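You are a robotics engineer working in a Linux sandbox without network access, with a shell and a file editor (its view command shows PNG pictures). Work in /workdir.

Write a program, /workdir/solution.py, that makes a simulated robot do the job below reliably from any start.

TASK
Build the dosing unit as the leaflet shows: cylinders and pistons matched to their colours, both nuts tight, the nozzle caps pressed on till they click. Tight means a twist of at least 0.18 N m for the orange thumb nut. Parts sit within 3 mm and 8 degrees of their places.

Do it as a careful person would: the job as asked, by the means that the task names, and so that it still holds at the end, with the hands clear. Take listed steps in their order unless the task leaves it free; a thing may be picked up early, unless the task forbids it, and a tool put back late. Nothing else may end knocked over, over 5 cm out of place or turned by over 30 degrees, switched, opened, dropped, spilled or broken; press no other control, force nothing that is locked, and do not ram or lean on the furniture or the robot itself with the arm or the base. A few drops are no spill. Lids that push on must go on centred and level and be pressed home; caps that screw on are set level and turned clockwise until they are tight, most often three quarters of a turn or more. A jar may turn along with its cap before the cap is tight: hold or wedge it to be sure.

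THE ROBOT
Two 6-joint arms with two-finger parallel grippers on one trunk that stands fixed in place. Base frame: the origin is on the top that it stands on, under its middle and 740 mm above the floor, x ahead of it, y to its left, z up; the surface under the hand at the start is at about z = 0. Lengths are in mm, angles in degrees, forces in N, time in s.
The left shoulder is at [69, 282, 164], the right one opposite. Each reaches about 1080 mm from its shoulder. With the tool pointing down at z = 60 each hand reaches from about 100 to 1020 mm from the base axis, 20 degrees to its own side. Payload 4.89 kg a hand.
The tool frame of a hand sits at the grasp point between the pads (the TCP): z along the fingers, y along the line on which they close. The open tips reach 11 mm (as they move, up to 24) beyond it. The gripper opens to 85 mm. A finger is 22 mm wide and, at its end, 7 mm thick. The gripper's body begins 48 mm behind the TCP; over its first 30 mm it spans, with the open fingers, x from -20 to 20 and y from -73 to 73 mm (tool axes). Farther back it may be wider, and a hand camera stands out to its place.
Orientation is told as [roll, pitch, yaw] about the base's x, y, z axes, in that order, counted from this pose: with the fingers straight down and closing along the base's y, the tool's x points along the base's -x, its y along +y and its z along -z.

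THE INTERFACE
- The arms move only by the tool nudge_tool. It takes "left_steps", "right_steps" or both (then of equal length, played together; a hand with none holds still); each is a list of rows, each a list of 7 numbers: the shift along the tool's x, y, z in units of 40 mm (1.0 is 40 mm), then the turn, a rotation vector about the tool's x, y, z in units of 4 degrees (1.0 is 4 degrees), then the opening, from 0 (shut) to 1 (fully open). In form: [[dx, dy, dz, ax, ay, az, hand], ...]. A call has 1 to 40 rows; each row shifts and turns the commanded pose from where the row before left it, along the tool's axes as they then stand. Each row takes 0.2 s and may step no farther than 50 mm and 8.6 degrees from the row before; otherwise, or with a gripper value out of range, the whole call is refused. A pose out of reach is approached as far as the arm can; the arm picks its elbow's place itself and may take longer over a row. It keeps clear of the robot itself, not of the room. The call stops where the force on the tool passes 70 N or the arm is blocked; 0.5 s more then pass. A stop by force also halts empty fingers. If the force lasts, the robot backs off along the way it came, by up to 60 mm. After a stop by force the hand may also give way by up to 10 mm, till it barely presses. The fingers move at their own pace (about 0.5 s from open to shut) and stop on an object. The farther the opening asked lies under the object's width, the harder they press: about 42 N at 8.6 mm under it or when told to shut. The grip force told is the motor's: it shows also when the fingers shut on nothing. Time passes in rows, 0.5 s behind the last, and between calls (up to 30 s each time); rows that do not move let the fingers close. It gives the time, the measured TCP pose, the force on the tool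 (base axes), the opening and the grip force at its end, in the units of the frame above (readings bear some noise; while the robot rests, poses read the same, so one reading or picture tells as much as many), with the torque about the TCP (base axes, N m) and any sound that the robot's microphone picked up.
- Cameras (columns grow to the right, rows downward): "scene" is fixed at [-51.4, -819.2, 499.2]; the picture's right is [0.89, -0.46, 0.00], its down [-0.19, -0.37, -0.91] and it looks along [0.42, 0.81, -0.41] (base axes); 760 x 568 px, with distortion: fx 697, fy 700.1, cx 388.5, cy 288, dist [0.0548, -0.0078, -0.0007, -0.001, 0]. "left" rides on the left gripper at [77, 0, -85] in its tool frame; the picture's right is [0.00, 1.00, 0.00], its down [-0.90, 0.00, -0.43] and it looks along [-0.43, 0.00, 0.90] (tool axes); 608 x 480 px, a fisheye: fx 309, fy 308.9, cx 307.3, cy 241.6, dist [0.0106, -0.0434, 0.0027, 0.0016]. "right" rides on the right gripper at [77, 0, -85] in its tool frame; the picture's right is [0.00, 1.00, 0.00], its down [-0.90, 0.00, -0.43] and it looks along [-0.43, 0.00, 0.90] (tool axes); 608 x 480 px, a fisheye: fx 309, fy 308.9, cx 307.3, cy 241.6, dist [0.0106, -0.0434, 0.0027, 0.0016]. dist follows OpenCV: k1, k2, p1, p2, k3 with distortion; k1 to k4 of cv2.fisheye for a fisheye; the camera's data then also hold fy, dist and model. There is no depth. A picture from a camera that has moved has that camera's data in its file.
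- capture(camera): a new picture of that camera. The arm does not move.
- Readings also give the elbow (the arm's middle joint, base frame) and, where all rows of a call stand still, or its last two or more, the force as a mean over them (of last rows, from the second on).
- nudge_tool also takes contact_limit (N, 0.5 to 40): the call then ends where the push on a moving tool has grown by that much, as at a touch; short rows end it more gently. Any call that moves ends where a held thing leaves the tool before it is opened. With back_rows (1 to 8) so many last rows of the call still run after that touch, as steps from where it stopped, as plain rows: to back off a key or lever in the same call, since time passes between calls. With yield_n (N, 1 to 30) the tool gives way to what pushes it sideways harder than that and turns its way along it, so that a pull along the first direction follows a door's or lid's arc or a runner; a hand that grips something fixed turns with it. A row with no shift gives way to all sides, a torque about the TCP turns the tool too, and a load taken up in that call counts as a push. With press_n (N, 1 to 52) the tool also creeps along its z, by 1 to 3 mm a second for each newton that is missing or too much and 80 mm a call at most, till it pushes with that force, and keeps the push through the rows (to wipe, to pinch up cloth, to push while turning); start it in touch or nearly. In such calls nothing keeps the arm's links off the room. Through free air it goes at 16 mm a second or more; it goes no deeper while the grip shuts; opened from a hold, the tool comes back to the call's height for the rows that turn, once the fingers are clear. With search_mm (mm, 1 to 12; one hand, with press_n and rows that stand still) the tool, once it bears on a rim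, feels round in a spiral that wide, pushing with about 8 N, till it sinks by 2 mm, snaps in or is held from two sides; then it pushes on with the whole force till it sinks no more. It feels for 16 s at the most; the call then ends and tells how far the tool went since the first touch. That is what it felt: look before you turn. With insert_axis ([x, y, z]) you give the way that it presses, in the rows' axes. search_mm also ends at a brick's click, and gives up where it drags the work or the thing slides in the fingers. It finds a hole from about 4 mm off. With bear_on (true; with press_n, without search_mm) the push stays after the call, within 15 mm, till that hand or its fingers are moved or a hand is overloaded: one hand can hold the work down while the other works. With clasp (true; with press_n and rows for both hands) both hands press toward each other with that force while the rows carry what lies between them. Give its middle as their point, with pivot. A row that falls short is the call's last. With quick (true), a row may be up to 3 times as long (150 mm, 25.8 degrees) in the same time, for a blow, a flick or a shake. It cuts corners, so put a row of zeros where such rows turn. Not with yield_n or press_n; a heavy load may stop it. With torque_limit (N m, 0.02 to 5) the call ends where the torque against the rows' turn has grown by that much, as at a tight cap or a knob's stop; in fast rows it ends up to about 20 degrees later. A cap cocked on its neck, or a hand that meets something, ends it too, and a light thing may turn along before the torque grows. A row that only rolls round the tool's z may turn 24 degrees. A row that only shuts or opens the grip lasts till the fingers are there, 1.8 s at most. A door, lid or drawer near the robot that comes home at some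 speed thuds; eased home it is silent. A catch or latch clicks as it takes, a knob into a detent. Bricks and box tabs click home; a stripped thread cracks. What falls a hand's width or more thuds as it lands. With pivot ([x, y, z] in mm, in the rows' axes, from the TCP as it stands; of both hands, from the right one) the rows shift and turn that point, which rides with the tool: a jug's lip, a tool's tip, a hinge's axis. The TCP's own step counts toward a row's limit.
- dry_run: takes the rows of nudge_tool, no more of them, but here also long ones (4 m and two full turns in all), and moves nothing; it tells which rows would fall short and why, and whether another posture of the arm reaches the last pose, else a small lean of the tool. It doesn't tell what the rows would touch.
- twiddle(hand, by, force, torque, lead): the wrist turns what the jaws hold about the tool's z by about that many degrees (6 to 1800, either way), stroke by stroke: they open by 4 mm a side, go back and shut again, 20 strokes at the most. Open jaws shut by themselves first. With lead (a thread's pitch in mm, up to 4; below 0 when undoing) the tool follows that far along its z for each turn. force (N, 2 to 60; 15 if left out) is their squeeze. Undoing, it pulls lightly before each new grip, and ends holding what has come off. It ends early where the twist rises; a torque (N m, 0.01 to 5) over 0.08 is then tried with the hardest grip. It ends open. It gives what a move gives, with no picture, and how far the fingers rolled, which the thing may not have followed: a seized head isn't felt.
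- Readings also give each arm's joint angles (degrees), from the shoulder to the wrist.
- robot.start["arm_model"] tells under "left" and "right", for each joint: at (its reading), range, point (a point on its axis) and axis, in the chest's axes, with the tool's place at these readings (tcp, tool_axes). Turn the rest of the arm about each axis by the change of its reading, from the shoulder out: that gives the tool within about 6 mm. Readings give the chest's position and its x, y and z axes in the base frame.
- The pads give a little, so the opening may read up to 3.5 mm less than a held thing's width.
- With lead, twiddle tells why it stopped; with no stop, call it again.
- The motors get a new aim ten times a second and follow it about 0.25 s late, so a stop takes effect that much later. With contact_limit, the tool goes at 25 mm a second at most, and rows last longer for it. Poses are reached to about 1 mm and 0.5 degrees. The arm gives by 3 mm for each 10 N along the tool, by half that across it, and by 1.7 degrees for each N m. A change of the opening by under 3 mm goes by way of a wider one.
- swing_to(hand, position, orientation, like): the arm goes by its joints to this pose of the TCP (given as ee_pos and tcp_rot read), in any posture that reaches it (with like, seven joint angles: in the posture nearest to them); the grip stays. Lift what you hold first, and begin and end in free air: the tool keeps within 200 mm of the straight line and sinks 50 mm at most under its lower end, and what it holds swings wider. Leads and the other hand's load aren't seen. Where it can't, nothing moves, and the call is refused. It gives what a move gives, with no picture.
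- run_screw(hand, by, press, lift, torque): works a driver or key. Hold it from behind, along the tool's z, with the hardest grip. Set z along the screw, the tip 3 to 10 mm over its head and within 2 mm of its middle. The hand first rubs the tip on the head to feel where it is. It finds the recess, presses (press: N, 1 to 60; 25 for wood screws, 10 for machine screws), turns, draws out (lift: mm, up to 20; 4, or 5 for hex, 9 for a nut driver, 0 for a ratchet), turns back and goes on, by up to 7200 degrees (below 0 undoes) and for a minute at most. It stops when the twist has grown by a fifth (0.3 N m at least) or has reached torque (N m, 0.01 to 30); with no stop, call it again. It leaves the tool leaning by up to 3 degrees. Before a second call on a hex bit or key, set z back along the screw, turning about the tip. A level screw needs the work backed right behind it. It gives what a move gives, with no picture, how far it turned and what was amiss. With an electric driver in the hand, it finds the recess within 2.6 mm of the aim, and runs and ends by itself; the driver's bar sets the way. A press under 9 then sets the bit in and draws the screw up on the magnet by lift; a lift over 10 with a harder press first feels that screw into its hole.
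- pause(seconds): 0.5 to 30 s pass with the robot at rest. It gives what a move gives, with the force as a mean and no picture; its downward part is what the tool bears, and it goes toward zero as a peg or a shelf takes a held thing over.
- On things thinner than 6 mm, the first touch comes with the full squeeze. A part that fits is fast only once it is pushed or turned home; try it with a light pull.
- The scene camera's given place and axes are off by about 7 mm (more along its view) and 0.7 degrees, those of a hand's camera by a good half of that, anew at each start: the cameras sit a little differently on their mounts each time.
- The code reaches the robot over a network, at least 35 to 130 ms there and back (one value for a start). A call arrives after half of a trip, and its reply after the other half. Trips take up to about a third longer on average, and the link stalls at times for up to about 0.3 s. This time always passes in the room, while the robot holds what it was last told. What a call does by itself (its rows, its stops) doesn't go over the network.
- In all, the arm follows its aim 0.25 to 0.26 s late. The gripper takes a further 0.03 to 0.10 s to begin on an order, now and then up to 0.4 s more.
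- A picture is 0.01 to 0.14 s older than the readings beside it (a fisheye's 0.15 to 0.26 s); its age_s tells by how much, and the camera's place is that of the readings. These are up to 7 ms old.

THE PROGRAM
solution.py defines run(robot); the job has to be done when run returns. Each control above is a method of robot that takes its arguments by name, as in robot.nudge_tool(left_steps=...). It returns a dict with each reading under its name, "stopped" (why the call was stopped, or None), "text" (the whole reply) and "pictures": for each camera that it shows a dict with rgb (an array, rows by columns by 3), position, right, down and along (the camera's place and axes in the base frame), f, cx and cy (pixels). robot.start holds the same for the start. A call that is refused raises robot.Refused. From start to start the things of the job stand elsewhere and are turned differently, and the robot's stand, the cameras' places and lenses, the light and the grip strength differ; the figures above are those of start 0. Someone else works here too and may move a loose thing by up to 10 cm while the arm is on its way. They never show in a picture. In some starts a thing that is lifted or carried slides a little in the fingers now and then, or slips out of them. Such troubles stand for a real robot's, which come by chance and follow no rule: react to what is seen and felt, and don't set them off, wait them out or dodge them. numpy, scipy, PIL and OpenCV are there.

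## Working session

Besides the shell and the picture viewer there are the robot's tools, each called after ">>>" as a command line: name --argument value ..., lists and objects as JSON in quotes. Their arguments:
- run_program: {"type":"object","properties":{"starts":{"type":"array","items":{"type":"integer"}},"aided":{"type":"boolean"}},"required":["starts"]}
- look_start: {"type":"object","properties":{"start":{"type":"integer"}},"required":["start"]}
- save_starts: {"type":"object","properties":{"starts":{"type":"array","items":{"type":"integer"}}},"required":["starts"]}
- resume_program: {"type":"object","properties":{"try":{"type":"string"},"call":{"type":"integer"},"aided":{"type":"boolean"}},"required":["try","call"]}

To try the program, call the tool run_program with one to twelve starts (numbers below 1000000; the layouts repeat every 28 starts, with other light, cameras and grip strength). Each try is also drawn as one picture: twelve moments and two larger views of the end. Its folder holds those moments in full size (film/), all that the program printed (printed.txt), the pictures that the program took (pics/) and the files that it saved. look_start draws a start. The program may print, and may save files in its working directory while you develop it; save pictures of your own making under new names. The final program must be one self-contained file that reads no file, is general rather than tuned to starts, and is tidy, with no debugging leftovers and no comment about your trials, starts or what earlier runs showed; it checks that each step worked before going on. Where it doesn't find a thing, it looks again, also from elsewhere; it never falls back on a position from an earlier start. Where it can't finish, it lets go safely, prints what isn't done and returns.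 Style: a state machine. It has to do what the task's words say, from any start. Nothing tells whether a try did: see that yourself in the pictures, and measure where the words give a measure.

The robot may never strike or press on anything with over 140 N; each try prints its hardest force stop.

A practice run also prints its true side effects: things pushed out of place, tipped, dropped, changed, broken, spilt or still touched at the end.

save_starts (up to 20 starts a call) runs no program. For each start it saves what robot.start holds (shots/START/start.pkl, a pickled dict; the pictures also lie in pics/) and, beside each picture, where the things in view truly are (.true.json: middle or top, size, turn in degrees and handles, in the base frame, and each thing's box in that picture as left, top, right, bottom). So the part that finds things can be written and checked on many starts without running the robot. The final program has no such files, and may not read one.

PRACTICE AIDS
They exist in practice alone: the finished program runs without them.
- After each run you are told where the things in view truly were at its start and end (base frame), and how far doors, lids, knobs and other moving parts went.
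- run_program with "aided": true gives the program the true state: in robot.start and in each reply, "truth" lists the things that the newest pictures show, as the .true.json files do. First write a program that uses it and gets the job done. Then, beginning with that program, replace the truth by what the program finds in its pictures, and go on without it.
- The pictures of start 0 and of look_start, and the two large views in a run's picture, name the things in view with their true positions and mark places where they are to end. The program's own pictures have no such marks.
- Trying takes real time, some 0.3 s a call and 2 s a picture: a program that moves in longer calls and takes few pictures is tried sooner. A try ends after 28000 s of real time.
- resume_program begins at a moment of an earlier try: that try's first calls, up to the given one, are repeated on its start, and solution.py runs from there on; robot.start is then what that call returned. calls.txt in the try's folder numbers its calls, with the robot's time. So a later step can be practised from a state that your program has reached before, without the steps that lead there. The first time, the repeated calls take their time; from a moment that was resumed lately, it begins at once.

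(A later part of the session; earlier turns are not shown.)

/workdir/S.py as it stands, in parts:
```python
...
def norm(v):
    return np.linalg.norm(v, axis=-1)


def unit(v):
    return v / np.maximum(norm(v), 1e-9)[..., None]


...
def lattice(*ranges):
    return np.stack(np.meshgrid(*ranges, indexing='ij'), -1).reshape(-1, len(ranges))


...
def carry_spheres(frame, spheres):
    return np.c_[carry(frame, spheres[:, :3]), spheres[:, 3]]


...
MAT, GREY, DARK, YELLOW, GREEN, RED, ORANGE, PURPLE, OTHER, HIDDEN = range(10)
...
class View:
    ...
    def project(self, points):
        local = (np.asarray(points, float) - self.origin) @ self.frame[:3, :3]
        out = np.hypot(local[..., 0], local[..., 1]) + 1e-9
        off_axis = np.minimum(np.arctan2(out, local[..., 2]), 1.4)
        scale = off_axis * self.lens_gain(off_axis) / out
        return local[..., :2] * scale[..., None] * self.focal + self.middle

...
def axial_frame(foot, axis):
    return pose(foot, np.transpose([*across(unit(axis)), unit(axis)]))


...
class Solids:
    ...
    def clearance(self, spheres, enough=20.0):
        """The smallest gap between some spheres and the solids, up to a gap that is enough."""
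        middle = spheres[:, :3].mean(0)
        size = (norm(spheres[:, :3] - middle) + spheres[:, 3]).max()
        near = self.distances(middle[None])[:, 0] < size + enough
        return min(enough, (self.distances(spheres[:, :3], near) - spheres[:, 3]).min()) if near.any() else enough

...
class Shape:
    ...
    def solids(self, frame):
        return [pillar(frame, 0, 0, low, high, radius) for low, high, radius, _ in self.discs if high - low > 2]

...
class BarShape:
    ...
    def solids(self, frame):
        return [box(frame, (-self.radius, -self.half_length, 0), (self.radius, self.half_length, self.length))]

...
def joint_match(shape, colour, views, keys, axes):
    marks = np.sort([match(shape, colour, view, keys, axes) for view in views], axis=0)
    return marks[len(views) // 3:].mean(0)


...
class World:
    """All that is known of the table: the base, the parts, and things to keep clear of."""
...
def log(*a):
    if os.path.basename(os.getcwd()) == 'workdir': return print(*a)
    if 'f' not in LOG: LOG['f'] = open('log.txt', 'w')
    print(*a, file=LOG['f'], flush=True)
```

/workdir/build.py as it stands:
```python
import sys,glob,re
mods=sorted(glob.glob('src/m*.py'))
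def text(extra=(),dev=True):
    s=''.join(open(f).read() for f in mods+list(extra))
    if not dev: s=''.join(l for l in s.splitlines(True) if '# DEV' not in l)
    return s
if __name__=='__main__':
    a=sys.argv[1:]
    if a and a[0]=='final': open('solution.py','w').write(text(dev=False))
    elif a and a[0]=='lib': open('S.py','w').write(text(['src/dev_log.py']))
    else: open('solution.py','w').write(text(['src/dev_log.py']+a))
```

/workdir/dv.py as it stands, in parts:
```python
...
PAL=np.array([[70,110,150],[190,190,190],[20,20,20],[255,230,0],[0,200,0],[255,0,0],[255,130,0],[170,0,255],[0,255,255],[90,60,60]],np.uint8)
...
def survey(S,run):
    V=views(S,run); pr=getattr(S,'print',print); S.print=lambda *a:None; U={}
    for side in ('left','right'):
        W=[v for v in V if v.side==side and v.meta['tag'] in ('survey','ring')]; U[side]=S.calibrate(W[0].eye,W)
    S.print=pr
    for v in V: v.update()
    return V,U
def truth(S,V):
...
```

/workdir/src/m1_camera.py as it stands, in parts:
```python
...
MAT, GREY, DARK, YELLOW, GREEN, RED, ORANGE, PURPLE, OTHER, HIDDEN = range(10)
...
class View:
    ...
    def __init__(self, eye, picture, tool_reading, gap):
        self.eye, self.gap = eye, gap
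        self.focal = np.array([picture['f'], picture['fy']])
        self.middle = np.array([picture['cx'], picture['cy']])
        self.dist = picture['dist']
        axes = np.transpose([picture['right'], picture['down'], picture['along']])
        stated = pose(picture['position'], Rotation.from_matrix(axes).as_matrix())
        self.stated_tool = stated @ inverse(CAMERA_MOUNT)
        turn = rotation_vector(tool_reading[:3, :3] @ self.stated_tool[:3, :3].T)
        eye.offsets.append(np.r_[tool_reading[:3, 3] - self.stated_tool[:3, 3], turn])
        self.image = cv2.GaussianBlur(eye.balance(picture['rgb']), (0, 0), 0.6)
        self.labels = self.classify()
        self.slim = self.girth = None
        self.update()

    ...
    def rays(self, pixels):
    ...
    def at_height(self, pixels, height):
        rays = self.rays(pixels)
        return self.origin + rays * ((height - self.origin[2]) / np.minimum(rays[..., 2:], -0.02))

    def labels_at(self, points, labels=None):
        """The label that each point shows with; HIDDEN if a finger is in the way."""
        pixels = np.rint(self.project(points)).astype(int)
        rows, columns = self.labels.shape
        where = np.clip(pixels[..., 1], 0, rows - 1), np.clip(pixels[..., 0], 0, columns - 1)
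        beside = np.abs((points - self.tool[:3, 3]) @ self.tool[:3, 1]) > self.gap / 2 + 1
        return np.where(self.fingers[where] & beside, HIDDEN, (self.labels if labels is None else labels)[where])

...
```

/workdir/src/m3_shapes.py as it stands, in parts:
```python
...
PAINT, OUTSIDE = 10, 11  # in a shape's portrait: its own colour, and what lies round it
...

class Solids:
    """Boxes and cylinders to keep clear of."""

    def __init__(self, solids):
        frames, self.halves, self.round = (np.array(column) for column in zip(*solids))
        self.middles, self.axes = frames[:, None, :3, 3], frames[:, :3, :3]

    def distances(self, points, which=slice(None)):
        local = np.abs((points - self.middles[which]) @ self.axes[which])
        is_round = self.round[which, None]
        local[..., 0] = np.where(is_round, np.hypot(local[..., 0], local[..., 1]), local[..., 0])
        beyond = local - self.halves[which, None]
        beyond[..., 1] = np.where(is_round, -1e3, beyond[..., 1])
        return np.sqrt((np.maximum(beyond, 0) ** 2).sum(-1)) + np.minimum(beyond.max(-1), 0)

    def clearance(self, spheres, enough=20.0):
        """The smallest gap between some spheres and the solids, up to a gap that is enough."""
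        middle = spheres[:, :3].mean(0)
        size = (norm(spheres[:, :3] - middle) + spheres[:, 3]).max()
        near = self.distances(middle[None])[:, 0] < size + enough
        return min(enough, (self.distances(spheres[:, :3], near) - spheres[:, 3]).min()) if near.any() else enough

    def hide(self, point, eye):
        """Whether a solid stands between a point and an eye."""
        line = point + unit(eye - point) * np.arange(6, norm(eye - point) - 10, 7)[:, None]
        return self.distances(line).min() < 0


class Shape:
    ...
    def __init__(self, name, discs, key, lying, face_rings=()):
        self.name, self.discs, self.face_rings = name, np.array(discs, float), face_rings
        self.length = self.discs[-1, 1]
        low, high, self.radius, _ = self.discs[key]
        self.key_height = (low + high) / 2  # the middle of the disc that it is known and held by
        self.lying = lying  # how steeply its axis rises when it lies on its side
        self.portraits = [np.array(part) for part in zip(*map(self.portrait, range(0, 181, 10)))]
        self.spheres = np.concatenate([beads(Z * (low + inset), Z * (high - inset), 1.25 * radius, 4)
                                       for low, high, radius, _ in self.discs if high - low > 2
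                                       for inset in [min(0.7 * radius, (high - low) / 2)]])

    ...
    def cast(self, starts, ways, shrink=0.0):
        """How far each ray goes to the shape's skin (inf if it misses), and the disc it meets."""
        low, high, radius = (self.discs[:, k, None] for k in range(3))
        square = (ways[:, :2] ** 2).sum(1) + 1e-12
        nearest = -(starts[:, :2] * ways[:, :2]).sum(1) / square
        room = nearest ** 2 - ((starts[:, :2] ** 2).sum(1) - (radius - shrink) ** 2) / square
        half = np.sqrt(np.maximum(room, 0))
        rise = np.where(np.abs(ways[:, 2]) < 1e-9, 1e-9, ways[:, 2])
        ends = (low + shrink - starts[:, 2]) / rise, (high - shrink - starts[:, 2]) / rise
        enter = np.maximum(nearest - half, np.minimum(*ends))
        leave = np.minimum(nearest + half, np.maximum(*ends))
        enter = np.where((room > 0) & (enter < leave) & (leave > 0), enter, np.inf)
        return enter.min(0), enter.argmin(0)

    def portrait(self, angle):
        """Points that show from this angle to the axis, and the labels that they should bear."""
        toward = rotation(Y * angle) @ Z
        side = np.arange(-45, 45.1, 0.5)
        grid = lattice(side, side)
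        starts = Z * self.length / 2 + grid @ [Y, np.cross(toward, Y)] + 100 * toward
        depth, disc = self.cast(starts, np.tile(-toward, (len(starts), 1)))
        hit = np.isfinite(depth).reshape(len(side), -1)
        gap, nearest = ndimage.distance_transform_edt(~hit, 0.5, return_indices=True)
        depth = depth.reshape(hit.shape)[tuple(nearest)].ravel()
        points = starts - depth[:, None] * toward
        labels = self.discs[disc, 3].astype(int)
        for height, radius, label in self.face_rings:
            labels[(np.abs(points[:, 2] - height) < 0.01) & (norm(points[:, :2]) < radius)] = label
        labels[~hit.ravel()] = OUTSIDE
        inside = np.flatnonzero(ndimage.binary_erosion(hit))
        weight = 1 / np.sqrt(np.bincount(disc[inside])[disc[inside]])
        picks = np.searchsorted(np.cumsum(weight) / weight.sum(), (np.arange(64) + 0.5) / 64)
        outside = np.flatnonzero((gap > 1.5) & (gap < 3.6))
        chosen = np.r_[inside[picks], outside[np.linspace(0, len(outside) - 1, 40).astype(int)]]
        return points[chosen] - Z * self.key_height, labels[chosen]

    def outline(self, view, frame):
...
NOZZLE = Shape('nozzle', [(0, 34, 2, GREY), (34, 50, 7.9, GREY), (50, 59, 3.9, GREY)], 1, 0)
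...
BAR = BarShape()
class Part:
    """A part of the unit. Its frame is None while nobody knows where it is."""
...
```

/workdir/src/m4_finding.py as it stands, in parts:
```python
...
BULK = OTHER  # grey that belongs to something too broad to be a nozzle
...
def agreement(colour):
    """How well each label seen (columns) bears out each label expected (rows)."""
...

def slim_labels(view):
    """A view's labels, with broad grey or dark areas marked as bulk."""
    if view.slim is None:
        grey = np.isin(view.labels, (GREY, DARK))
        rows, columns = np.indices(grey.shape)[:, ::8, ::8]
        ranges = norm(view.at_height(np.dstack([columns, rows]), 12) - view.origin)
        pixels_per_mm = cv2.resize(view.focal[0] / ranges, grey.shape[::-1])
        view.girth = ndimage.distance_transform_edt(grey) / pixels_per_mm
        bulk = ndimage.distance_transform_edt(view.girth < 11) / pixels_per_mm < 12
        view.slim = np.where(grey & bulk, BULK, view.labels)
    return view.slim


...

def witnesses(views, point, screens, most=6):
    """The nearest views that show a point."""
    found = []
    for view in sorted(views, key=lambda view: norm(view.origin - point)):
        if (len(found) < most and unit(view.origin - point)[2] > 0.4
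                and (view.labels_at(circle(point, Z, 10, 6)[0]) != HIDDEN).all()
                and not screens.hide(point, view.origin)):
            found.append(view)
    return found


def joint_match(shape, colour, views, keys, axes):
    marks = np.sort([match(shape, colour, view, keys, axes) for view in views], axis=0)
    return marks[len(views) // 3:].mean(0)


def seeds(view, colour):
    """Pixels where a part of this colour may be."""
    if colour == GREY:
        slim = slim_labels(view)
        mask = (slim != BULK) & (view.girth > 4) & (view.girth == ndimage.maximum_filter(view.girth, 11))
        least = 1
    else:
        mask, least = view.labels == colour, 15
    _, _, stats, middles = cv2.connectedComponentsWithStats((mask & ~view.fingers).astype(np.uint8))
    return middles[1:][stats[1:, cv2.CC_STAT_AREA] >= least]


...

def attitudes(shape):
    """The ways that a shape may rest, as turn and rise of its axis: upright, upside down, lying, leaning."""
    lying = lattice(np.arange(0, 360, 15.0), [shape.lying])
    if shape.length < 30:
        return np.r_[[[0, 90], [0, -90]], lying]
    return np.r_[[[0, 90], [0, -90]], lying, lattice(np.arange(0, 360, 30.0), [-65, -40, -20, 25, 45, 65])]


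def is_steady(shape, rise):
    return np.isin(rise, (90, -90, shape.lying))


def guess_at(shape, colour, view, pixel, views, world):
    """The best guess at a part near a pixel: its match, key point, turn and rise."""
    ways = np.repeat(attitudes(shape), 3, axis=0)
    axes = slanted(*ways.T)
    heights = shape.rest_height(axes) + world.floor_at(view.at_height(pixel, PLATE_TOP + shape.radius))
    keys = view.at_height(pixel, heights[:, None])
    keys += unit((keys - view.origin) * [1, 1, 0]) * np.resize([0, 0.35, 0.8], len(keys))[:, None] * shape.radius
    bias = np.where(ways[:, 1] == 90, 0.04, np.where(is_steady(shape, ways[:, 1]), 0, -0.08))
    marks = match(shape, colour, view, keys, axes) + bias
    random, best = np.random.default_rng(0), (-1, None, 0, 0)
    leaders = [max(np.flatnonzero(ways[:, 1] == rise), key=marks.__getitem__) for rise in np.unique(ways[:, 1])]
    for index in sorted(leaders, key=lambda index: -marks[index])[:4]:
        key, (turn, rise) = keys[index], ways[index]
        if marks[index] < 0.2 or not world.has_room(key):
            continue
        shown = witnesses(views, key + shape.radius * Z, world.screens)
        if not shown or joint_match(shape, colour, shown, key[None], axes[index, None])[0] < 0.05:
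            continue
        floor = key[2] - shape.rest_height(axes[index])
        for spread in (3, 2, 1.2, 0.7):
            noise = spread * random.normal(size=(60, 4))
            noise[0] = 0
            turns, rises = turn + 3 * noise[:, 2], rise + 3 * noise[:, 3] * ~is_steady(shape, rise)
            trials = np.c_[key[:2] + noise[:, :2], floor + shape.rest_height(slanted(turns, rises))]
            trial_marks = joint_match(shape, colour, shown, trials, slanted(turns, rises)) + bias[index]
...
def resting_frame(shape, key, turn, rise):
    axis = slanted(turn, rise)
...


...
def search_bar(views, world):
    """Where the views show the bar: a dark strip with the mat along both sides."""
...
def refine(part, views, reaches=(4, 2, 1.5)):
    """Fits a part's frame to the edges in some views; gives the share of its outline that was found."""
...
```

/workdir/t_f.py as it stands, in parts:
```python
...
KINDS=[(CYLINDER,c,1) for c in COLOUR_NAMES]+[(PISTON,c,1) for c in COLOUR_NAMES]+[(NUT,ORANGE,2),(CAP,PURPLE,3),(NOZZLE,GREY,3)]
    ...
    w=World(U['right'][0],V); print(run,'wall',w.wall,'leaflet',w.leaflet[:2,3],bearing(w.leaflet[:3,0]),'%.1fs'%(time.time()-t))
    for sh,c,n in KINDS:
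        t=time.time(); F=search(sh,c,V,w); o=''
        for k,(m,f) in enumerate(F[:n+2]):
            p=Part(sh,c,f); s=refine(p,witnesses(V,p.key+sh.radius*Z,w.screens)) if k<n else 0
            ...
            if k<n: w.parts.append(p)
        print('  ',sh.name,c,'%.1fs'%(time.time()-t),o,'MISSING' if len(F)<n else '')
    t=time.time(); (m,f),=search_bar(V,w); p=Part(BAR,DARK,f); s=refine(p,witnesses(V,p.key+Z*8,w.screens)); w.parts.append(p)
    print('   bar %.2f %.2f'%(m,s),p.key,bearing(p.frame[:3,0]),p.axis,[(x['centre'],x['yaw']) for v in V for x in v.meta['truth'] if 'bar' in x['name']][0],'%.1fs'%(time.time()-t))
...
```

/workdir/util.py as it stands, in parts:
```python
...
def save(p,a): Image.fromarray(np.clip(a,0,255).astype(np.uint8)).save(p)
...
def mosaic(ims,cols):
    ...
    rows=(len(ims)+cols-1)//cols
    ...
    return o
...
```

View /workdir/v/n.png

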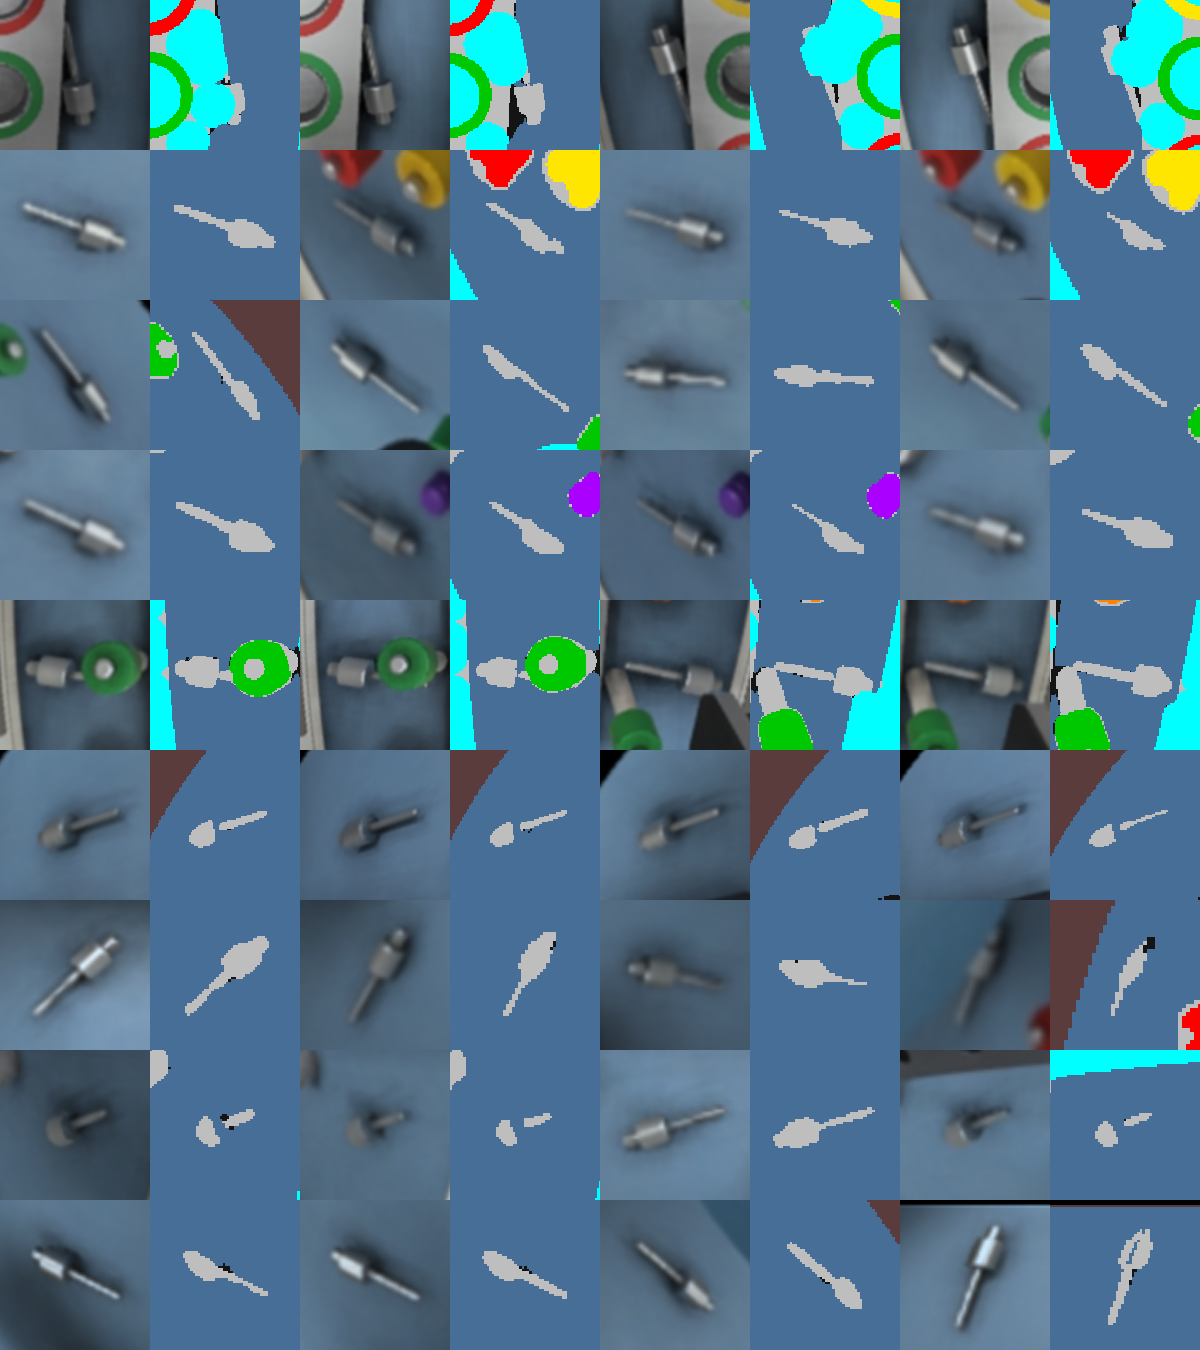

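```bash
cd /workdir && python3 - <<'E'
import re
p='src/m3_shapes.py'; s=open(p).read()
s=s.replace('''    def hide(self, point, eye):
        """Whether a solid stands between a point and an eye."""
        line = point + unit(eye - point) * np.arange(6, norm(eye - point) - 10, 7)[:, None]
        return self.distances(line).min() < 0
''','''    def cast(self, origin, rays):
        """How far each ray from a point goes till it meets a solid; inf if it meets none."""
        depth = np.full(len(rays), np.inf)
        for middle, axes, half, is_round in zip(self.middles[:, 0], self.axes, self.halves, self.round):
            room = norm(middle - origin) ** 2 - half @ half
            near = np.flatnonzero(rays @ (middle - origin) > (np.sqrt(room) if room > 0 else -np.inf))
            start, ways = (origin - middle) @ axes, rays[near] @ axes + 1e-9
            ends = (-half - start) / ways, (half - start) / ways
            enter, leave = np.minimum(*ends).max(1), np.maximum(*ends).min(1)
            if is_round:
                first, last = pierce(start, ways, half[0])
                enter, leave = np.maximum(enter, first), np.minimum(leave, last)
            depth[near] = np.minimum(depth[near], np.where((enter < leave) & (enter > 0), enter, np.inf))
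        return depth

    def hide(self, point, eye):
        """Whether a solid stands between a point and an eye."""
        return self.cast(eye, unit(point - eye)[None])[0] < norm(point - eye) - 6
''')
s=s.replace('''class Solids:
''','''def pierce(starts, ways, radius):
    """How far rays go till they enter and leave an endless cylinder round z."""
    square = (ways[..., :2] ** 2).sum(-1) + 1e-12
    nearest = -(starts[..., :2] * ways[..., :2]).sum(-1) / square
    room = nearest ** 2 - ((starts[..., :2] ** 2).sum(-1) - radius ** 2) / square
    half = np.sign(room) * np.sqrt(np.abs(room))
    return nearest - half, nearest + half


class Solids:
''')
a=s.index("        square = (ways[:, :2] ** 2).sum(1) + 1e-12\n        nearest = -(starts[:, :2]"); b=s.index("        return enter.min(0), enter.argmin(0)")
s=s[:a]+'''        first, last = pierce(starts, ways, radius - shrink)
        rise = ways[:, 2] + 1e-9
        ends = (low + shrink - starts[:, 2]) / rise, (high - shrink - starts[:, 2]) / rise
        enter, leave = np.maximum(first, np.minimum(*ends)), np.minimum(last, np.maximum(*ends))
        enter = np.where((enter < leave) & (leave > 0), enter, np.inf)
'''+s[b:]
s=s.replace('''"""Points that show from this angle to the axis, and the labels that they should bear."""''','''"""Points that show from this angle to the axis, the labels that they should bear, and their discs."""''')
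s=s.replace('''        inside = np.flatnonzero(ndimage.binary_erosion(hit))
''','''        mirroring = (labels == GREY) & (np.abs(points[:, 1]) > 0.6 * self.discs[disc, 2])
        inside = np.flatnonzero(ndimage.binary_erosion(hit).ravel() & ~mirroring)
''')
s=s.replace('''        return points[chosen] - Z * self.key_height, labels[chosen]
''','''        return points[chosen] - Z * self.key_height, labels[chosen], np.where(hit.ravel(), disc, -1)[chosen]
''')
open(p,'w').write(s)

p='src/m1_camera.py'; s=open(p).read()
s=s.replace("        self.slim = self.girth = None\n","        self.slim = self.girth = None\n")
open(p,'w').write(s)

p='src/m4_finding.py'; s=open(p).read()
a=s.index('def slim_labels'); b=s.index('def witnesses')
s=s[:a]+'''def mark_slim(view, known):
    """Gives a view labels for finding grey parts: known solids are hidden, and broad grey areas are bulk."""
    shape = view.labels.shape
    pixels = np.dstack(np.mgrid[0.5:shape[0]:2, 0.5:shape[1]:2][::-1])
    taken = np.isfinite(known.cast(view.origin, view.rays(pixels).reshape(-1, 3))).reshape(pixels.shape[:2])
    taken = cv2.dilate(cv2.resize(taken.astype(np.uint8), shape[::-1]), np.ones((3, 3))) > 0
    grey = np.isin(view.labels, (GREY, DARK)) & ~taken
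    pixels_per_mm = cv2.resize(view.focal[0] / norm(view.at_height(pixels[::4, ::4], 12) - view.origin), shape[::-1])
    view.girth = cv2.distanceTransform(grey.astype(np.uint8), cv2.DIST_L2, 5) / pixels_per_mm
    bulk = cv2.distanceTransform((view.girth < 13).astype(np.uint8), cv2.DIST_L2, 5) / pixels_per_mm < 14
    view.slim = np.where(taken, HIDDEN, np.where(grey & bulk, BULK, view.labels))


def match(shape, colour, view, keys, axes):
    """How well a view shows a shape with its key point and axis at each of some guesses, up to 1."""
    toward = unit(view.origin - keys)
    rise = (toward * axes).sum(1)
    which = np.rint(np.degrees(np.arccos(np.clip(rise, -1, 1))) / 10).astype(int)
    front = unit(toward - rise[:, None] * axes + 1e-6)
    points, expected, discs = (column[which] for column in shape.portraits)
    points = keys[:, None] + points @ np.stack([front, np.cross(axes, front), axes], 1)
    seen = view.labels_at(points, view.slim if colour == GREY else None)
    marks, shown = agreement(colour)[expected, seen], seen != HIDDEN

    def mean(chosen):
        return (marks * chosen).sum(1) / np.maximum((shown & chosen).sum(1), 0.6 * chosen.sum(1) + 0.01)

    weakest = inside = mean(discs >= 0)
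    for disc in shape.telling:
        weakest = np.where((discs == disc).sum(1) > 5, np.minimum(weakest, mean(discs == disc)), weakest)
    return 0.3 * inside + 0.35 * weakest + 0.35 * mean(discs < 0)


'''+s[b:]
s=s.replace('''        slim = slim_labels(view)
        mask = (slim != BULK) & (view.girth > 4) & (view.girth == ndimage.maximum_filter(view.girth, 11))
''','''        mask = (view.slim != BULK) & (view.girth > 3) & (view.girth == ndimage.maximum_filter(view.girth, 11))
''')
a=s.index('def attitudes'); b=s.index('def is_steady')
s=s[:a]+'''def attitudes(shape):
    """The ways that a shape may rest, as turn and rise of its axis: lying, on either end, leaning."""
    ways = [lattice(np.arange(0, 360, 15.0), [shape.lying])]
    if shape is not NOZZLE:
        ways.append([[0, 90], [0, -90]])
    if shape.length > 30:
        ways.append(lattice(np.arange(0, 360, 30.0), [-65, -40, -20, 25, 45, 65]))
    return np.concatenate(ways)


'''+s[b:]
s=s.replace("bias = np.where(ways[:, 1] == 90, 0.04, np.where(is_steady(shape, ways[:, 1]), 0, -0.08))","bias = np.where(ways[:, 1] == 90, 0.08, np.where(is_steady(shape, ways[:, 1]), 0, -0.1))")
s=s.replace('''    found = []
    for view in views:
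        for pixel in seeds''','''    found = []
    if colour == GREY:
        known = Solids(world.fixtures + [solid for part in world.parts if part.shape is not shape for solid in part.solids])
        for view in views:
            mark_slim(view, known)
    for view in views:
        for pixel in seeds''')
open(p,'w').write(s)
p='src/m3_shapes.py'; s=open(p).read()
s=s.replace('''        self.lying = lying  #''','''        self.telling = [key] if self.discs[key, 3] == PAINT else range(len(discs))  # discs that must show
        self.lying = lying  #''')
open(p,'w').write(s)
E
python3 - <<'E'
s=open('/workdir/t_f.py').read()
s=s.replace("for sh,c,n in KINDS:","for sh,c,n in KINDS:\n        if sh is NOZZLE:\n            (m,f),=search_bar(V,w); p=Part(BAR,DARK,f); refine(p,witnesses(V,p.key+Z*8,w.screens)); w.parts.append(p)")
s=s.replace("        print('  ',sh.name","        if sh is NOZZLE or 'BAD' in o or len(F)<n or F[n-1][0]<.75: print('  ',sh.name")
a=s.index("    t=time.time(); (m,f),=search_bar"); s=s[:a]
open('/workdir/t_f.py','w').write(s)
E
python3 build.py lib; (python3 t_f.py 012_start280 > /tmp/a 2>&1 & python3 t_f.py 012_start281 > /tmp/b 2>&1; python3 t_f.py 012_start282 >> /tmp/b 2>&1; wait); cat /tmp/a /tmp/b | cut -c1-260
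```

```text
runs/012_start2802 wall 645.0 leaflet [417.87   9.75] 3.9736124351664754 0.5s
   cap 7 0.4s  | 1.08 0.79 e1.4/0 | 1.03 0.76 e0.7/0 | 0.87 0.54 e0.6/180 BAD [207.82  -8.53   8.2 ] 
   nozzle 1 5.2s  | 0.87 0.74 e0.5/2 | 0.87 0.59 e0.2/0 | 0.78 0.54 e1.1/7 BAD [370.48  34.46   8.76] | 0.77 0.00 e109.5/125 @[ 398. -373.   15.] | 0.75 0.00 e9.2/91 @[369.  31.  16.] 
runs/012_start2805 wall 744.0 leaflet [527.01 -48.25] -0.07989914361861264 0.5s
   nozzle 1 4.0s  | 0.98 0.74 e0.2/1 | 0.76 0.52 e91.5/111 BAD [ 465.55 -407.49   20.09] | 0.76 0.60 e224.0/72 BAD [ 502.67 -538.3     9.81] | 0.74 0.00 e162.2/67 @[ 501. -476.   12.] | 0.73 0.00 e115.2/61 @[ 407. -414.   14.] 
runs/012_start2808 wall 645.0 leaflet [438.83  33.76] -0.011993370711320858 0.4s
   nozzle 1 5.1s  | 0.77 0.59 e115.8/120 BAD [ 398.13 -374.13   15.55] | 0.74 0.70 e157.3/44 BAD [ 226.65 -323.57   14.69] | 0.74 0.54 e0.5/179 BAD [413.64 -26.19   7.9 ] | 0.74 0.00 e225.6/46 @[ 226. -393.   15.] | 0.65 0.00 e34.8/103 @[403. -27.  41.] 
runs/012_start2813 wall 693.0 leaflet [ 491.95 -115.88] 0.029604455194486064 0.4s
   piston 4 1.9s  | 0.92 0.82 e10.1/27 BAD [  71.84 -295.34   11.77] | 0.49 0.00 e333.0/96 @[113.  36.  15.] | 0.41 0.00 e345.7/49 @[362. -95.  40.] 
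   nozzle 1 6.8s  | 0.92 0.65 e0.6/2 | 0.76 0.51 e141.6/131 BAD [ 449.49 -526.31   13.21] | 0.75 0.53 e78.9/44 BAD [ 413.68 -454.26   13.53] | 0.73 0.00 e196.2/142 @[ 276. -474.   13.] | 0.73 0.00 e4.2/123 @[ 449. -385.   12.] 
runs/012_start2825 wall 744.0 leaflet [523.91   3.83] -0.03767512316320502 0.5s
   nozzle 1 6.2s  | 0.96 0.67 e0.2/2 | 0.90 0.52 e0.2/2 | 0.74 0.47 e310.2/105 BAD [ 493.46 -365.18   15.83] | 0.72 0.00 e319.3/98 @[ 498. -373.   15.] | 0.72 0.00 e1.5/1 @[359. -86.   8.] 
runs/012_start2827 wall 693.0 leaflet [ 470.88 -140.14] -2.0322405701311816 0.4s
   nozzle 1 5.1s  | 0.82 0.73 e0.5/1 | 0.77 0.52 e54.6/151 BAD [ 415.39 -457.13   20.08] | 0.71 0.76 e0.5/0 | 0.68 0.00 e99.2/122 @[ 276. -476.   14.] | 0.67 0.00 e148.1/109 @[ 278. -544.   16.] 
```

```bash
cd /workdir && cat > t_n.py <<'E'
import S,sys
from S import *
from dv import *
rows=[]
for run in sys.argv[1:]:
    V,U=survey(S,'012_start'+run); T=truth(S,V); w=World(U['right'][0],V)
    known=Solids(w.fixtures+[s for sh,c,ft,ax in T if sh is not NOZZLE for s in sh.solids(axial_frame(ft,ax))])
    for v in V: mark_slim(v,known)
    for sh,c,ft,ax in T:
        if sh is not NOZZLE: continue
        key=ft+ax*42
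        W=witnesses(V,key+8*Z,w.screens,6); ims=[]
        print(run,key,[round(match(sh,c,v,key[None],ax[None])[0],2) for v in W],[int(norm(v.origin-key)) for v in W])
        if joint_match(sh,c,W,key[None],ax[None])[0]>.75: continue
        key=ft+ax*30
        for v in (W+[None]*6)[:6]:
            if v is None: ims+= [np.zeros((110,110,3),np.uint8)]*2; continue
            u=v.project(key); r=int(v.focal[0]*42/norm(key-v.origin))
            M=np.array([[55/r,0,55-u[0]*55/r],[0,55/r,55-u[1]*55/r]])
            ims.append(cv2.warpAffine(v.image,M,(110,110),flags=cv2.INTER_CUBIC)); ims.append(cv2.warpAffine(PAL[v.slim],M,(110,110),flags=0))
        rows+=ims
save('v/n.png',mosaic(rows,12))
E
python3 t_n.py 2802 2805 2808 2813 2825 2827
```

```text
2802 [371.02  33.87   8.  ] [np.float64(0.92), np.float64(0.8), np.float64(0.76), np.float64(0.87), np.float64(0.42), np.float64(0.49)] [243, 245, 245, 246, 256, 256]
2802 [ 457.28 -281.25    8.  ] [np.float64(1.0), np.float64(0.56), np.float64(0.37), np.float64(0.83), np.float64(0.89), np.float64(0.88)] [419, 443, 445, 449, 466, 500]
2802 [  14.89 -122.65    8.  ] [np.float64(0.69), np.float64(0.45), np.float64(0.7), np.float64(0.7), np.float64(0.9)] [445, 455, 473, 503, 512]
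2805 [456.34 -87.48  38.33] [np.float64(0.04), np.float64(-0.06), np.float64(0.42), np.float64(0.05), np.float64(0.15), np.float64(0.4)] [200, 206, 218, 221, 225, 225]
2805 [ 278.49 -359.56    8.  ] [np.float64(0.95), np.float64(0.89), np.float64(0.95), np.float64(0.94), np.float64(0.89), np.float64(0.89)] [408, 425, 492, 493, 495, 512]
2805 [ 469.3  -316.85    8.  ] [np.float64(0.75), np.float64(0.76), np.float64(0.48), np.float64(0.95), np.float64(0.51), np.float64(0.89)] [357, 365, 407, 415, 415, 462]
2808 [ 418.88 -260.49    8.  ] [np.float64(0.93), np.float64(0.62), np.float64(0.53), np.float64(0.9), np.float64(0.76), np.float64(0.77)] [412, 413, 416, 435, 453, 468]
2808 [414.13 -26.02   8.  ] [np.float64(0.66), np.float64(0.67), np.float64(0.91), np.float64(0.71), np.float64(0.58), np.float64(0.82)] [244, 248, 286, 289, 290, 332]
2808 [ 201.  -168.5    8. ] [np.float64(0.59), np.float64(0.59), np.float64(0.56), np.float64(0.47), np.float64(0.3), np.float64(0.31)] [304, 305, 309, 311, 381, 387]
2813 [ 450.6  -384.77    8.  ] [np.float64(0.76), np.float64(0.68), np.float64(0.96), np.float64(0.26), np.float64(0.9), np.float64(0.56)] [384, 397, 413, 437, 452, 451]
2813 [ 168.2  -233.57    8.  ] [np.float64(0.6), np.float64(0.67), np.float64(0.38), np.float64(0.73), np.float64(0.29), np.float64(0.89)] [305, 320, 362, 391, 427, 430]
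2813 [ 179.65 -155.52    8.  ] [np.float64(0.77), np.float64(0.75), np.float64(0.63), np.float64(0.7), np.float64(0.89), np.float64(0.85)] [297, 308, 320, 328, 381, 392]
2825 [304.95 -81.35   8.  ] [np.float64(0.91), np.float64(0.88), np.float64(0.73), np.float64(0.93), np.float64(0.72), np.float64(0.94)] [252, 254, 255, 260, 262, 263]
2825 [324.6   10.77   8.  ] [np.float64(0.92), np.float64(0.9), np.float64(0.81), np.float64(0.87), np.float64(0.41), np.float64(0.4)] [221, 223, 239, 242, 250, 256]
2825 [357.73 -86.39   8.  ] [np.float64(0.73), np.float64(0.88), np.float64(0.22), np.float64(0.22), np.float64(0.32), np.float64(0.36)] [237, 244, 254, 256, 282, 284]
2827 [ 192.48 -422.86    8.  ] [np.float64(1.0), np.float64(0.71), np.float64(0.87), np.float64(0.1)] [414, 524, 531, 657]
2827 [ 450.45 -417.02    8.  ] [np.float64(0.53), np.float64(0.44), np.float64(0.91), np.float64(0.8), np.float64(0.25), np.float64(0.42)] [404, 410, 418, 452, 453, 460]
2827 [  82.25 -246.72    8.  ] [np.float64(0.77), np.float64(0.68), np.float64(0.82), np.float64(0.71), np.float64(0.35), np.float64(0.64)] [427, 429, 437, 456, 466, 480]
```

View /workdir/v/n.png

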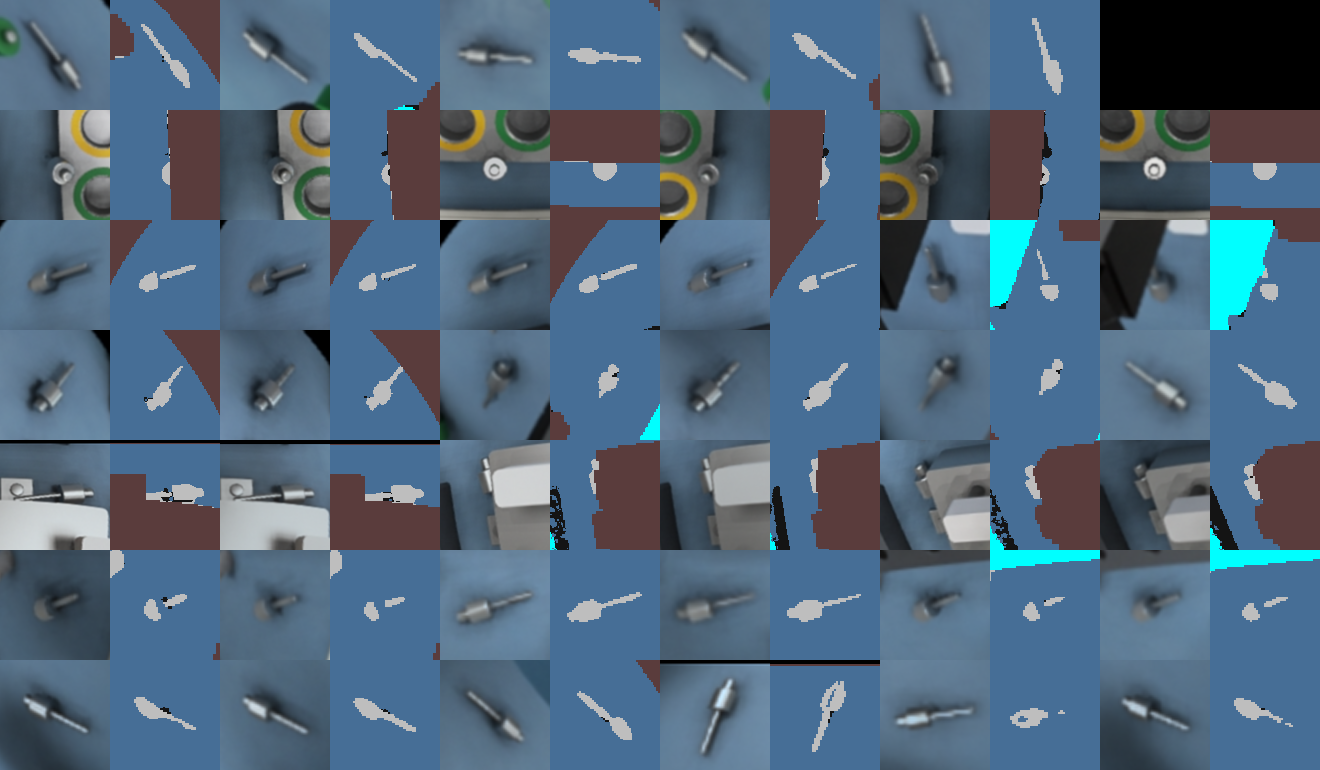

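```bash
cd /workdir && python3 - <<'E'
p='src/m4_finding.py'; s=open(p).read()
s=s.replace('''    grey = np.isin(view.labels, (GREY, DARK)) & ~taken
''','''    mat = (view.labels == MAT).astype(np.float32)
    weights = cv2.blur(mat, (41, 41))[..., None] + 1e-3
    contrast = np.log((view.image + 2) / (cv2.blur(view.image * mat[..., None], (41, 41)) / weights + 2))
    steel = (mat > 0) & (contrast[..., 0] - contrast[..., 2] + 0.3 * contrast[..., 1].clip(0) > 0.11)
    labels = np.where(steel, GREY, view.labels)
    grey = np.isin(labels, (GREY, DARK)) & ~taken
''').replace("np.where(grey & bulk, BULK, view.labels))","np.where(grey & bulk, BULK, labels))")
open(p,'w').write(s)
E
python3 build.py lib; sed -i 's/round(match(sh,c,v,key\[None\],ax\[None\])\[0\],2)/int(100*match(sh,c,v,key[None],ax[None])[0])/; s/>.75: continue/>.85: continue/' t_n.py; python3 t_n.py 2802 2805 2808 2813 2825 2827
cat > /tmp/x.py <<'E'
import S
from S import *
from dv import *
V,U=survey(S,'012_start2805')
print({(tuple(t['centre']),t['yaw'],t['tilt']) for v in V for t in v.meta['truth'] if t['name']=='filling nozzle'}, U['right'][0][:3,3],U['left'][0][:3,3])
key=np.array([456,-85,27.]); ims=[]
for v in V:
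    u=v.project(key); r=int(v.focal[0]*45/norm(key-v.origin))
    M=np.array([[100/r,0,100-u[0]*100/r],[0,100/r,100-u[1]*100/r]])
    ims.append(cv2.warpAffine(v.image,M,(200,200),flags=cv2.INTER_CUBIC))
save('v/m.png',mosaic(ims,7))
E
PYTHONPATH=. python3 /tmp/x.py; grep -o '.\{200\}nozzle.\{200\}' runs/012_start2805/printed.txt | head -3
```

```text
2802 [371.02  33.87   8.  ] [91, 90, 85, 87, 41, 45] [243, 245, 245, 246, 256, 256]
2802 [ 457.28 -281.25    8.  ] [99, 68, 80, 89, 97, 96] [419, 443, 445, 449, 466, 500]
2802 [  14.89 -122.65    8.  ] [90, 78, 84, 87, 94] [445, 455, 473, 503, 512]
2805 [456.34 -87.48  38.33] [19, 1, 38, 23, 23, 39] [200, 206, 218, 221, 225, 225]
2805 [ 278.49 -359.56    8.  ] [98, 90, 93, 98, 96, 96] [408, 425, 492, 493, 495, 512]
2805 [ 469.3  -316.85    8.  ] [89, 96, 41, 97, 38, 92] [357, 365, 407, 415, 415, 462]
2808 [ 418.88 -260.49    8.  ] [94, 80, 86, 96, 95, 94] [412, 413, 416, 435, 453, 468]
2808 [414.13 -26.02   8.  ] [65, 74, 90, 68, 60, 82] [244, 248, 286, 289, 290, 332]
2808 [ 201.  -168.5    8. ] [75, 87, 78, 76, 85, 54] [304, 305, 309, 311, 381, 387]
2813 [ 450.6  -384.77    8.  ] [80, 74, 99, 78, 96, 81] [384, 397, 413, 437, 452, 451]
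2813 [ 168.2  -233.57    8.  ] [71, 77, 71, 72, 70, 94] [305, 320, 362, 391, 427, 430]
2813 [ 179.65 -155.52    8.  ] [90, 92, 88, 79, 88, 90] [297, 308, 320, 328, 381, 392]
2825 [304.95 -81.35   8.  ] [99, 99, 72, 97, 78, 97] [252, 254, 255, 260, 262, 263]
2825 [324.6   10.77   8.  ] [91, 90, 97, 97, 41, 40] [221, 223, 239, 242, 250, 256]
2825 [357.73 -86.39   8.  ] [81, 88, 21, 22, 36, 40] [237, 244, 254, 256, 282, 284]
2827 [ 192.48 -422.86    8.  ] [96, 88, 93, 41] [414, 524, 531, 657]
2827 [ 450.45 -417.02    8.  ] [81, 72, 97, 97, 88, 94] [404, 410, 418, 452, 453, 460]
2827 [  82.25 -246.72    8.  ] [92, 95, 86, 88, 99, 85] [427, 429, 437, 456, 466, 480]Traceback (most recent call last):
  File "/tmp/x.py", line 1, in <module>
    import S
  File "/workdir/S.py", line 8, in <module>
    import cv2
ModuleNotFoundError: No module named 'cv2'
```

View /workdir/v/m.png

```text
The path /workdir/v/m.png does not exist. Please provide a valid path.
```

View /workdir/v/n.png

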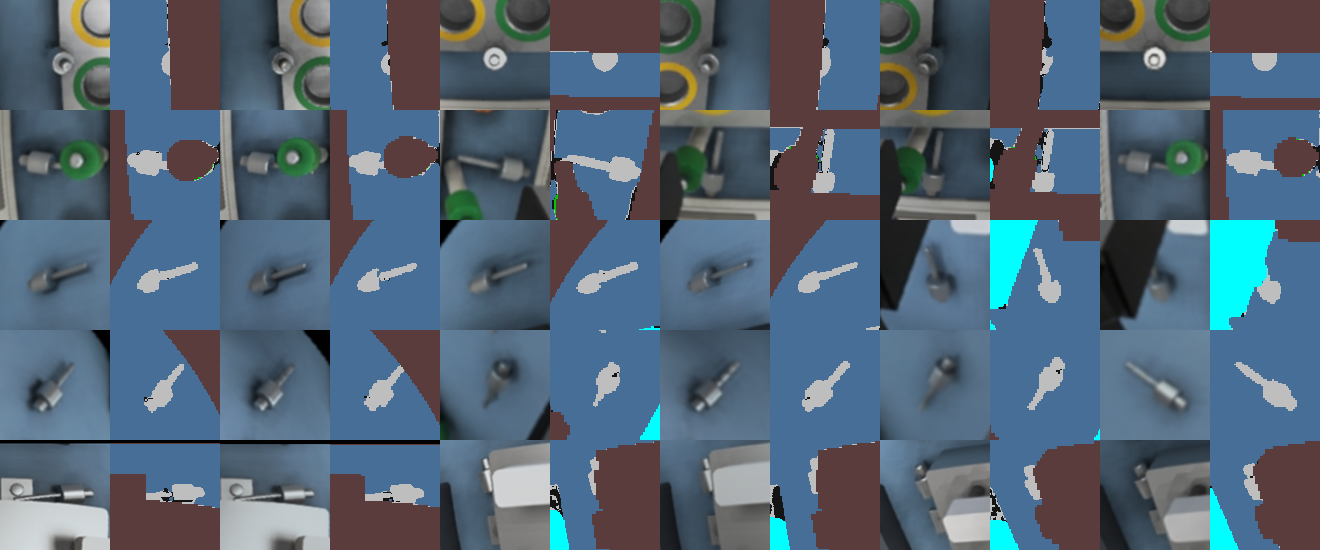

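```bash
cd /workdir && cp /tmp/x.py x.py && python3 x.py
```

```text
{((461.0, -85.0, 27.0), -62.0, 25), ((266.0, -360.0, 8.0), 92.0, 90), ((477.0, -307.0, 8.0), -38.0, 90)} [424.99 -60.1    0.  ] [425.   -60.13   0.  ]
```

View /workdir/v/m.png

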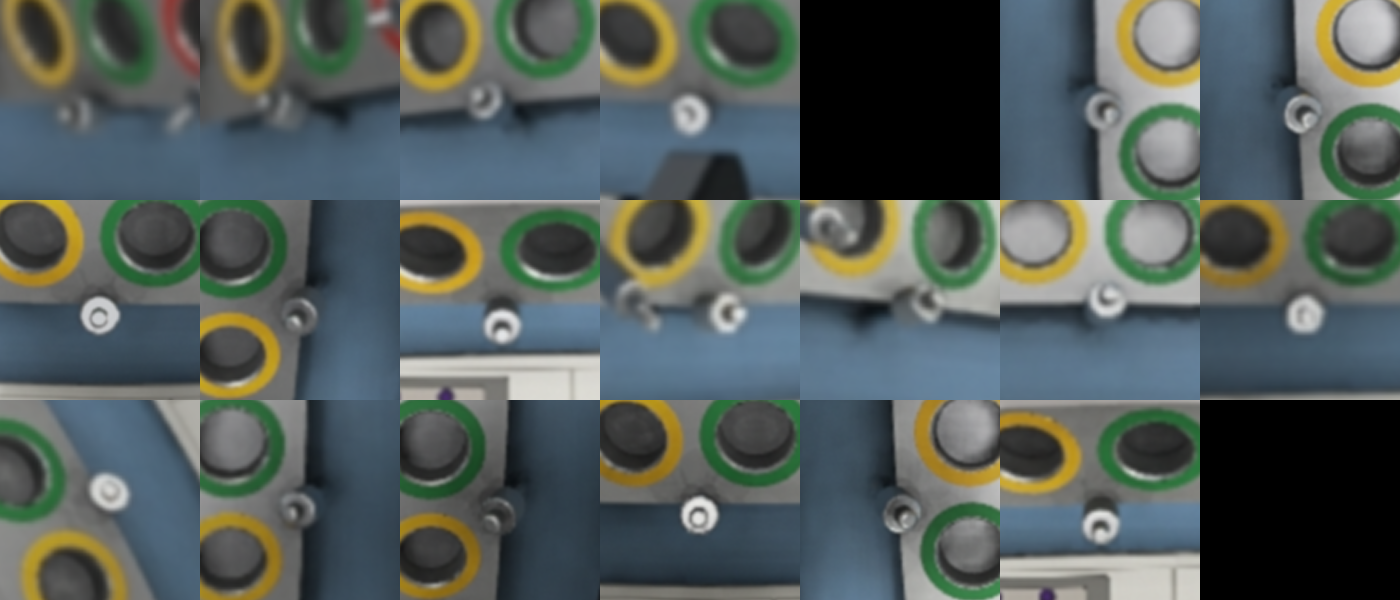

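```bash
cd /workdir && python3 - <<'E'
p='src/m4_finding.py'; s=open(p).read()
s=s.replace("return marks[len(views) // 3:].mean(0)","return marks[max(0, len(views) - 3):].mean(0)")
s=s.replace('''        shown = witnesses(views, key + shape.radius * Z, world.screens)
''','''        spheres = carry_spheres(resting_frame(shape, key, turn, rise), shape.spheres)
        if not is_steady(shape, rise) and world.screens.clearance(spheres) > 5:
            continue
        shown = witnesses(views, key + shape.radius * Z, world.screens)
''')
s=s.replace("def witnesses(views, point, screens, most=6):","def witnesses(views, point, screens, most=5):")
open(p,'w').write(s)
E
python3 build.py lib; (python3 t_f.py 012_start280 > /tmp/a 2>&1 & python3 t_f.py 012_start281 > /tmp/b 2>&1; python3 t_f.py 012_start282 >> /tmp/b 2>&1; wait); cat /tmp/a /tmp/b | cut -c1-260
```

```text
runs/012_start2802 wall 645.0 leaflet [417.87   9.75] 3.9736124351664754 0.4s
   cap 7 0.3s  | 1.08 0.78 e0.7/0 | 1.08 0.80 e1.4/0 | 0.88 0.55 e0.7/180 BAD [207.83  -8.47   8.2 ] 
   nozzle 1 2.9s  | 0.98 0.74 e0.6/1 | 0.95 0.73 e0.6/2 | 0.91 0.65 e0.2/0 | 0.91 0.00 e0.4/3 @[371.  34.   8.] | 0.78 0.00 e8.3/56 @[370.  31.  16.] 
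runs/012_start2805 wall 744.0 leaflet [527.01 -48.25] -0.07989914361861264 0.4s
   nozzle 1 2.5s  | 0.99 0.63 e0.5/0 | 0.99 0.70 e0.4/0 | 0.74 0.44 e114.0/104 BAD [ 474.42 -430.71    7.9 ] | 0.64 0.00 e21.6/179 @[ 257. -361.    8.] | 0.62 0.00 e5.3/32 @[456. -83.  41.] 
runs/012_start2808 wall 645.0 leaflet [438.83  33.76] -0.011993370711320858 0.4s
   nozzle 1 2.6s  | 0.96 0.67 e0.2/0 | 0.92 0.80 e1.1/1 | 0.86 0.75 e0.6/0 | 0.82 0.00 e4.7/1 @[418. -28.   8.] | 0.82 0.00 e595.7/70 @[-22. 383.  30.] 
runs/012_start2813 wall 693.0 leaflet [ 491.95 -115.88] 0.029604455194486064 0.6s
   piston 4 1.1s  | 0.92 0.82 e10.1/27 BAD [  71.84 -295.34   11.77] | 0.45 0.00 e332.1/96 @[113.  35.  15.] | 0.43 0.00 e345.6/49 @[362. -96.  40.] 
   nozzle 1 2.8s  | 1.00 0.65 e0.7/3 | 0.94 0.74 e0.3/0 | 0.92 0.61 e3.2/1 BAD [ 165.61 -235.51    7.9 ] | 0.82 0.00 e576.8/109 @[-18. 386.  31.] | 0.71 0.00 e97.3/27 @[ 428. -479.    8.] 
runs/012_start2825 wall 744.0 leaflet [523.91   3.83] -0.03767512316320502 0.7s
   nozzle 1 2.7s  | 0.98 0.69 e0.2/2 | 0.71 0.48 e6.2/42 BAD [324.99  11.3   14.21] | 0.70 0.48 e0.6/2 | 0.70 0.00 e1.1/1 @[358. -88.   8.] | 0.70 0.00 e11.6/93 @[350. -85.  16.] 
runs/012_start2827 wall 693.0 leaflet [ 470.88 -140.14] -2.0322405701311816 0.4s
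   nozzle 1 2.5s  | 0.97 0.70 e0.5/1 | 0.96 0.76 e0.3/0 | 0.96 0.77 e0.4/0 | 0.71 0.00 e99.2/10 @[ 445. -516.    8.] | 0.71 0.00 e66.6/4 @[ 427. -479.    8.] 
```

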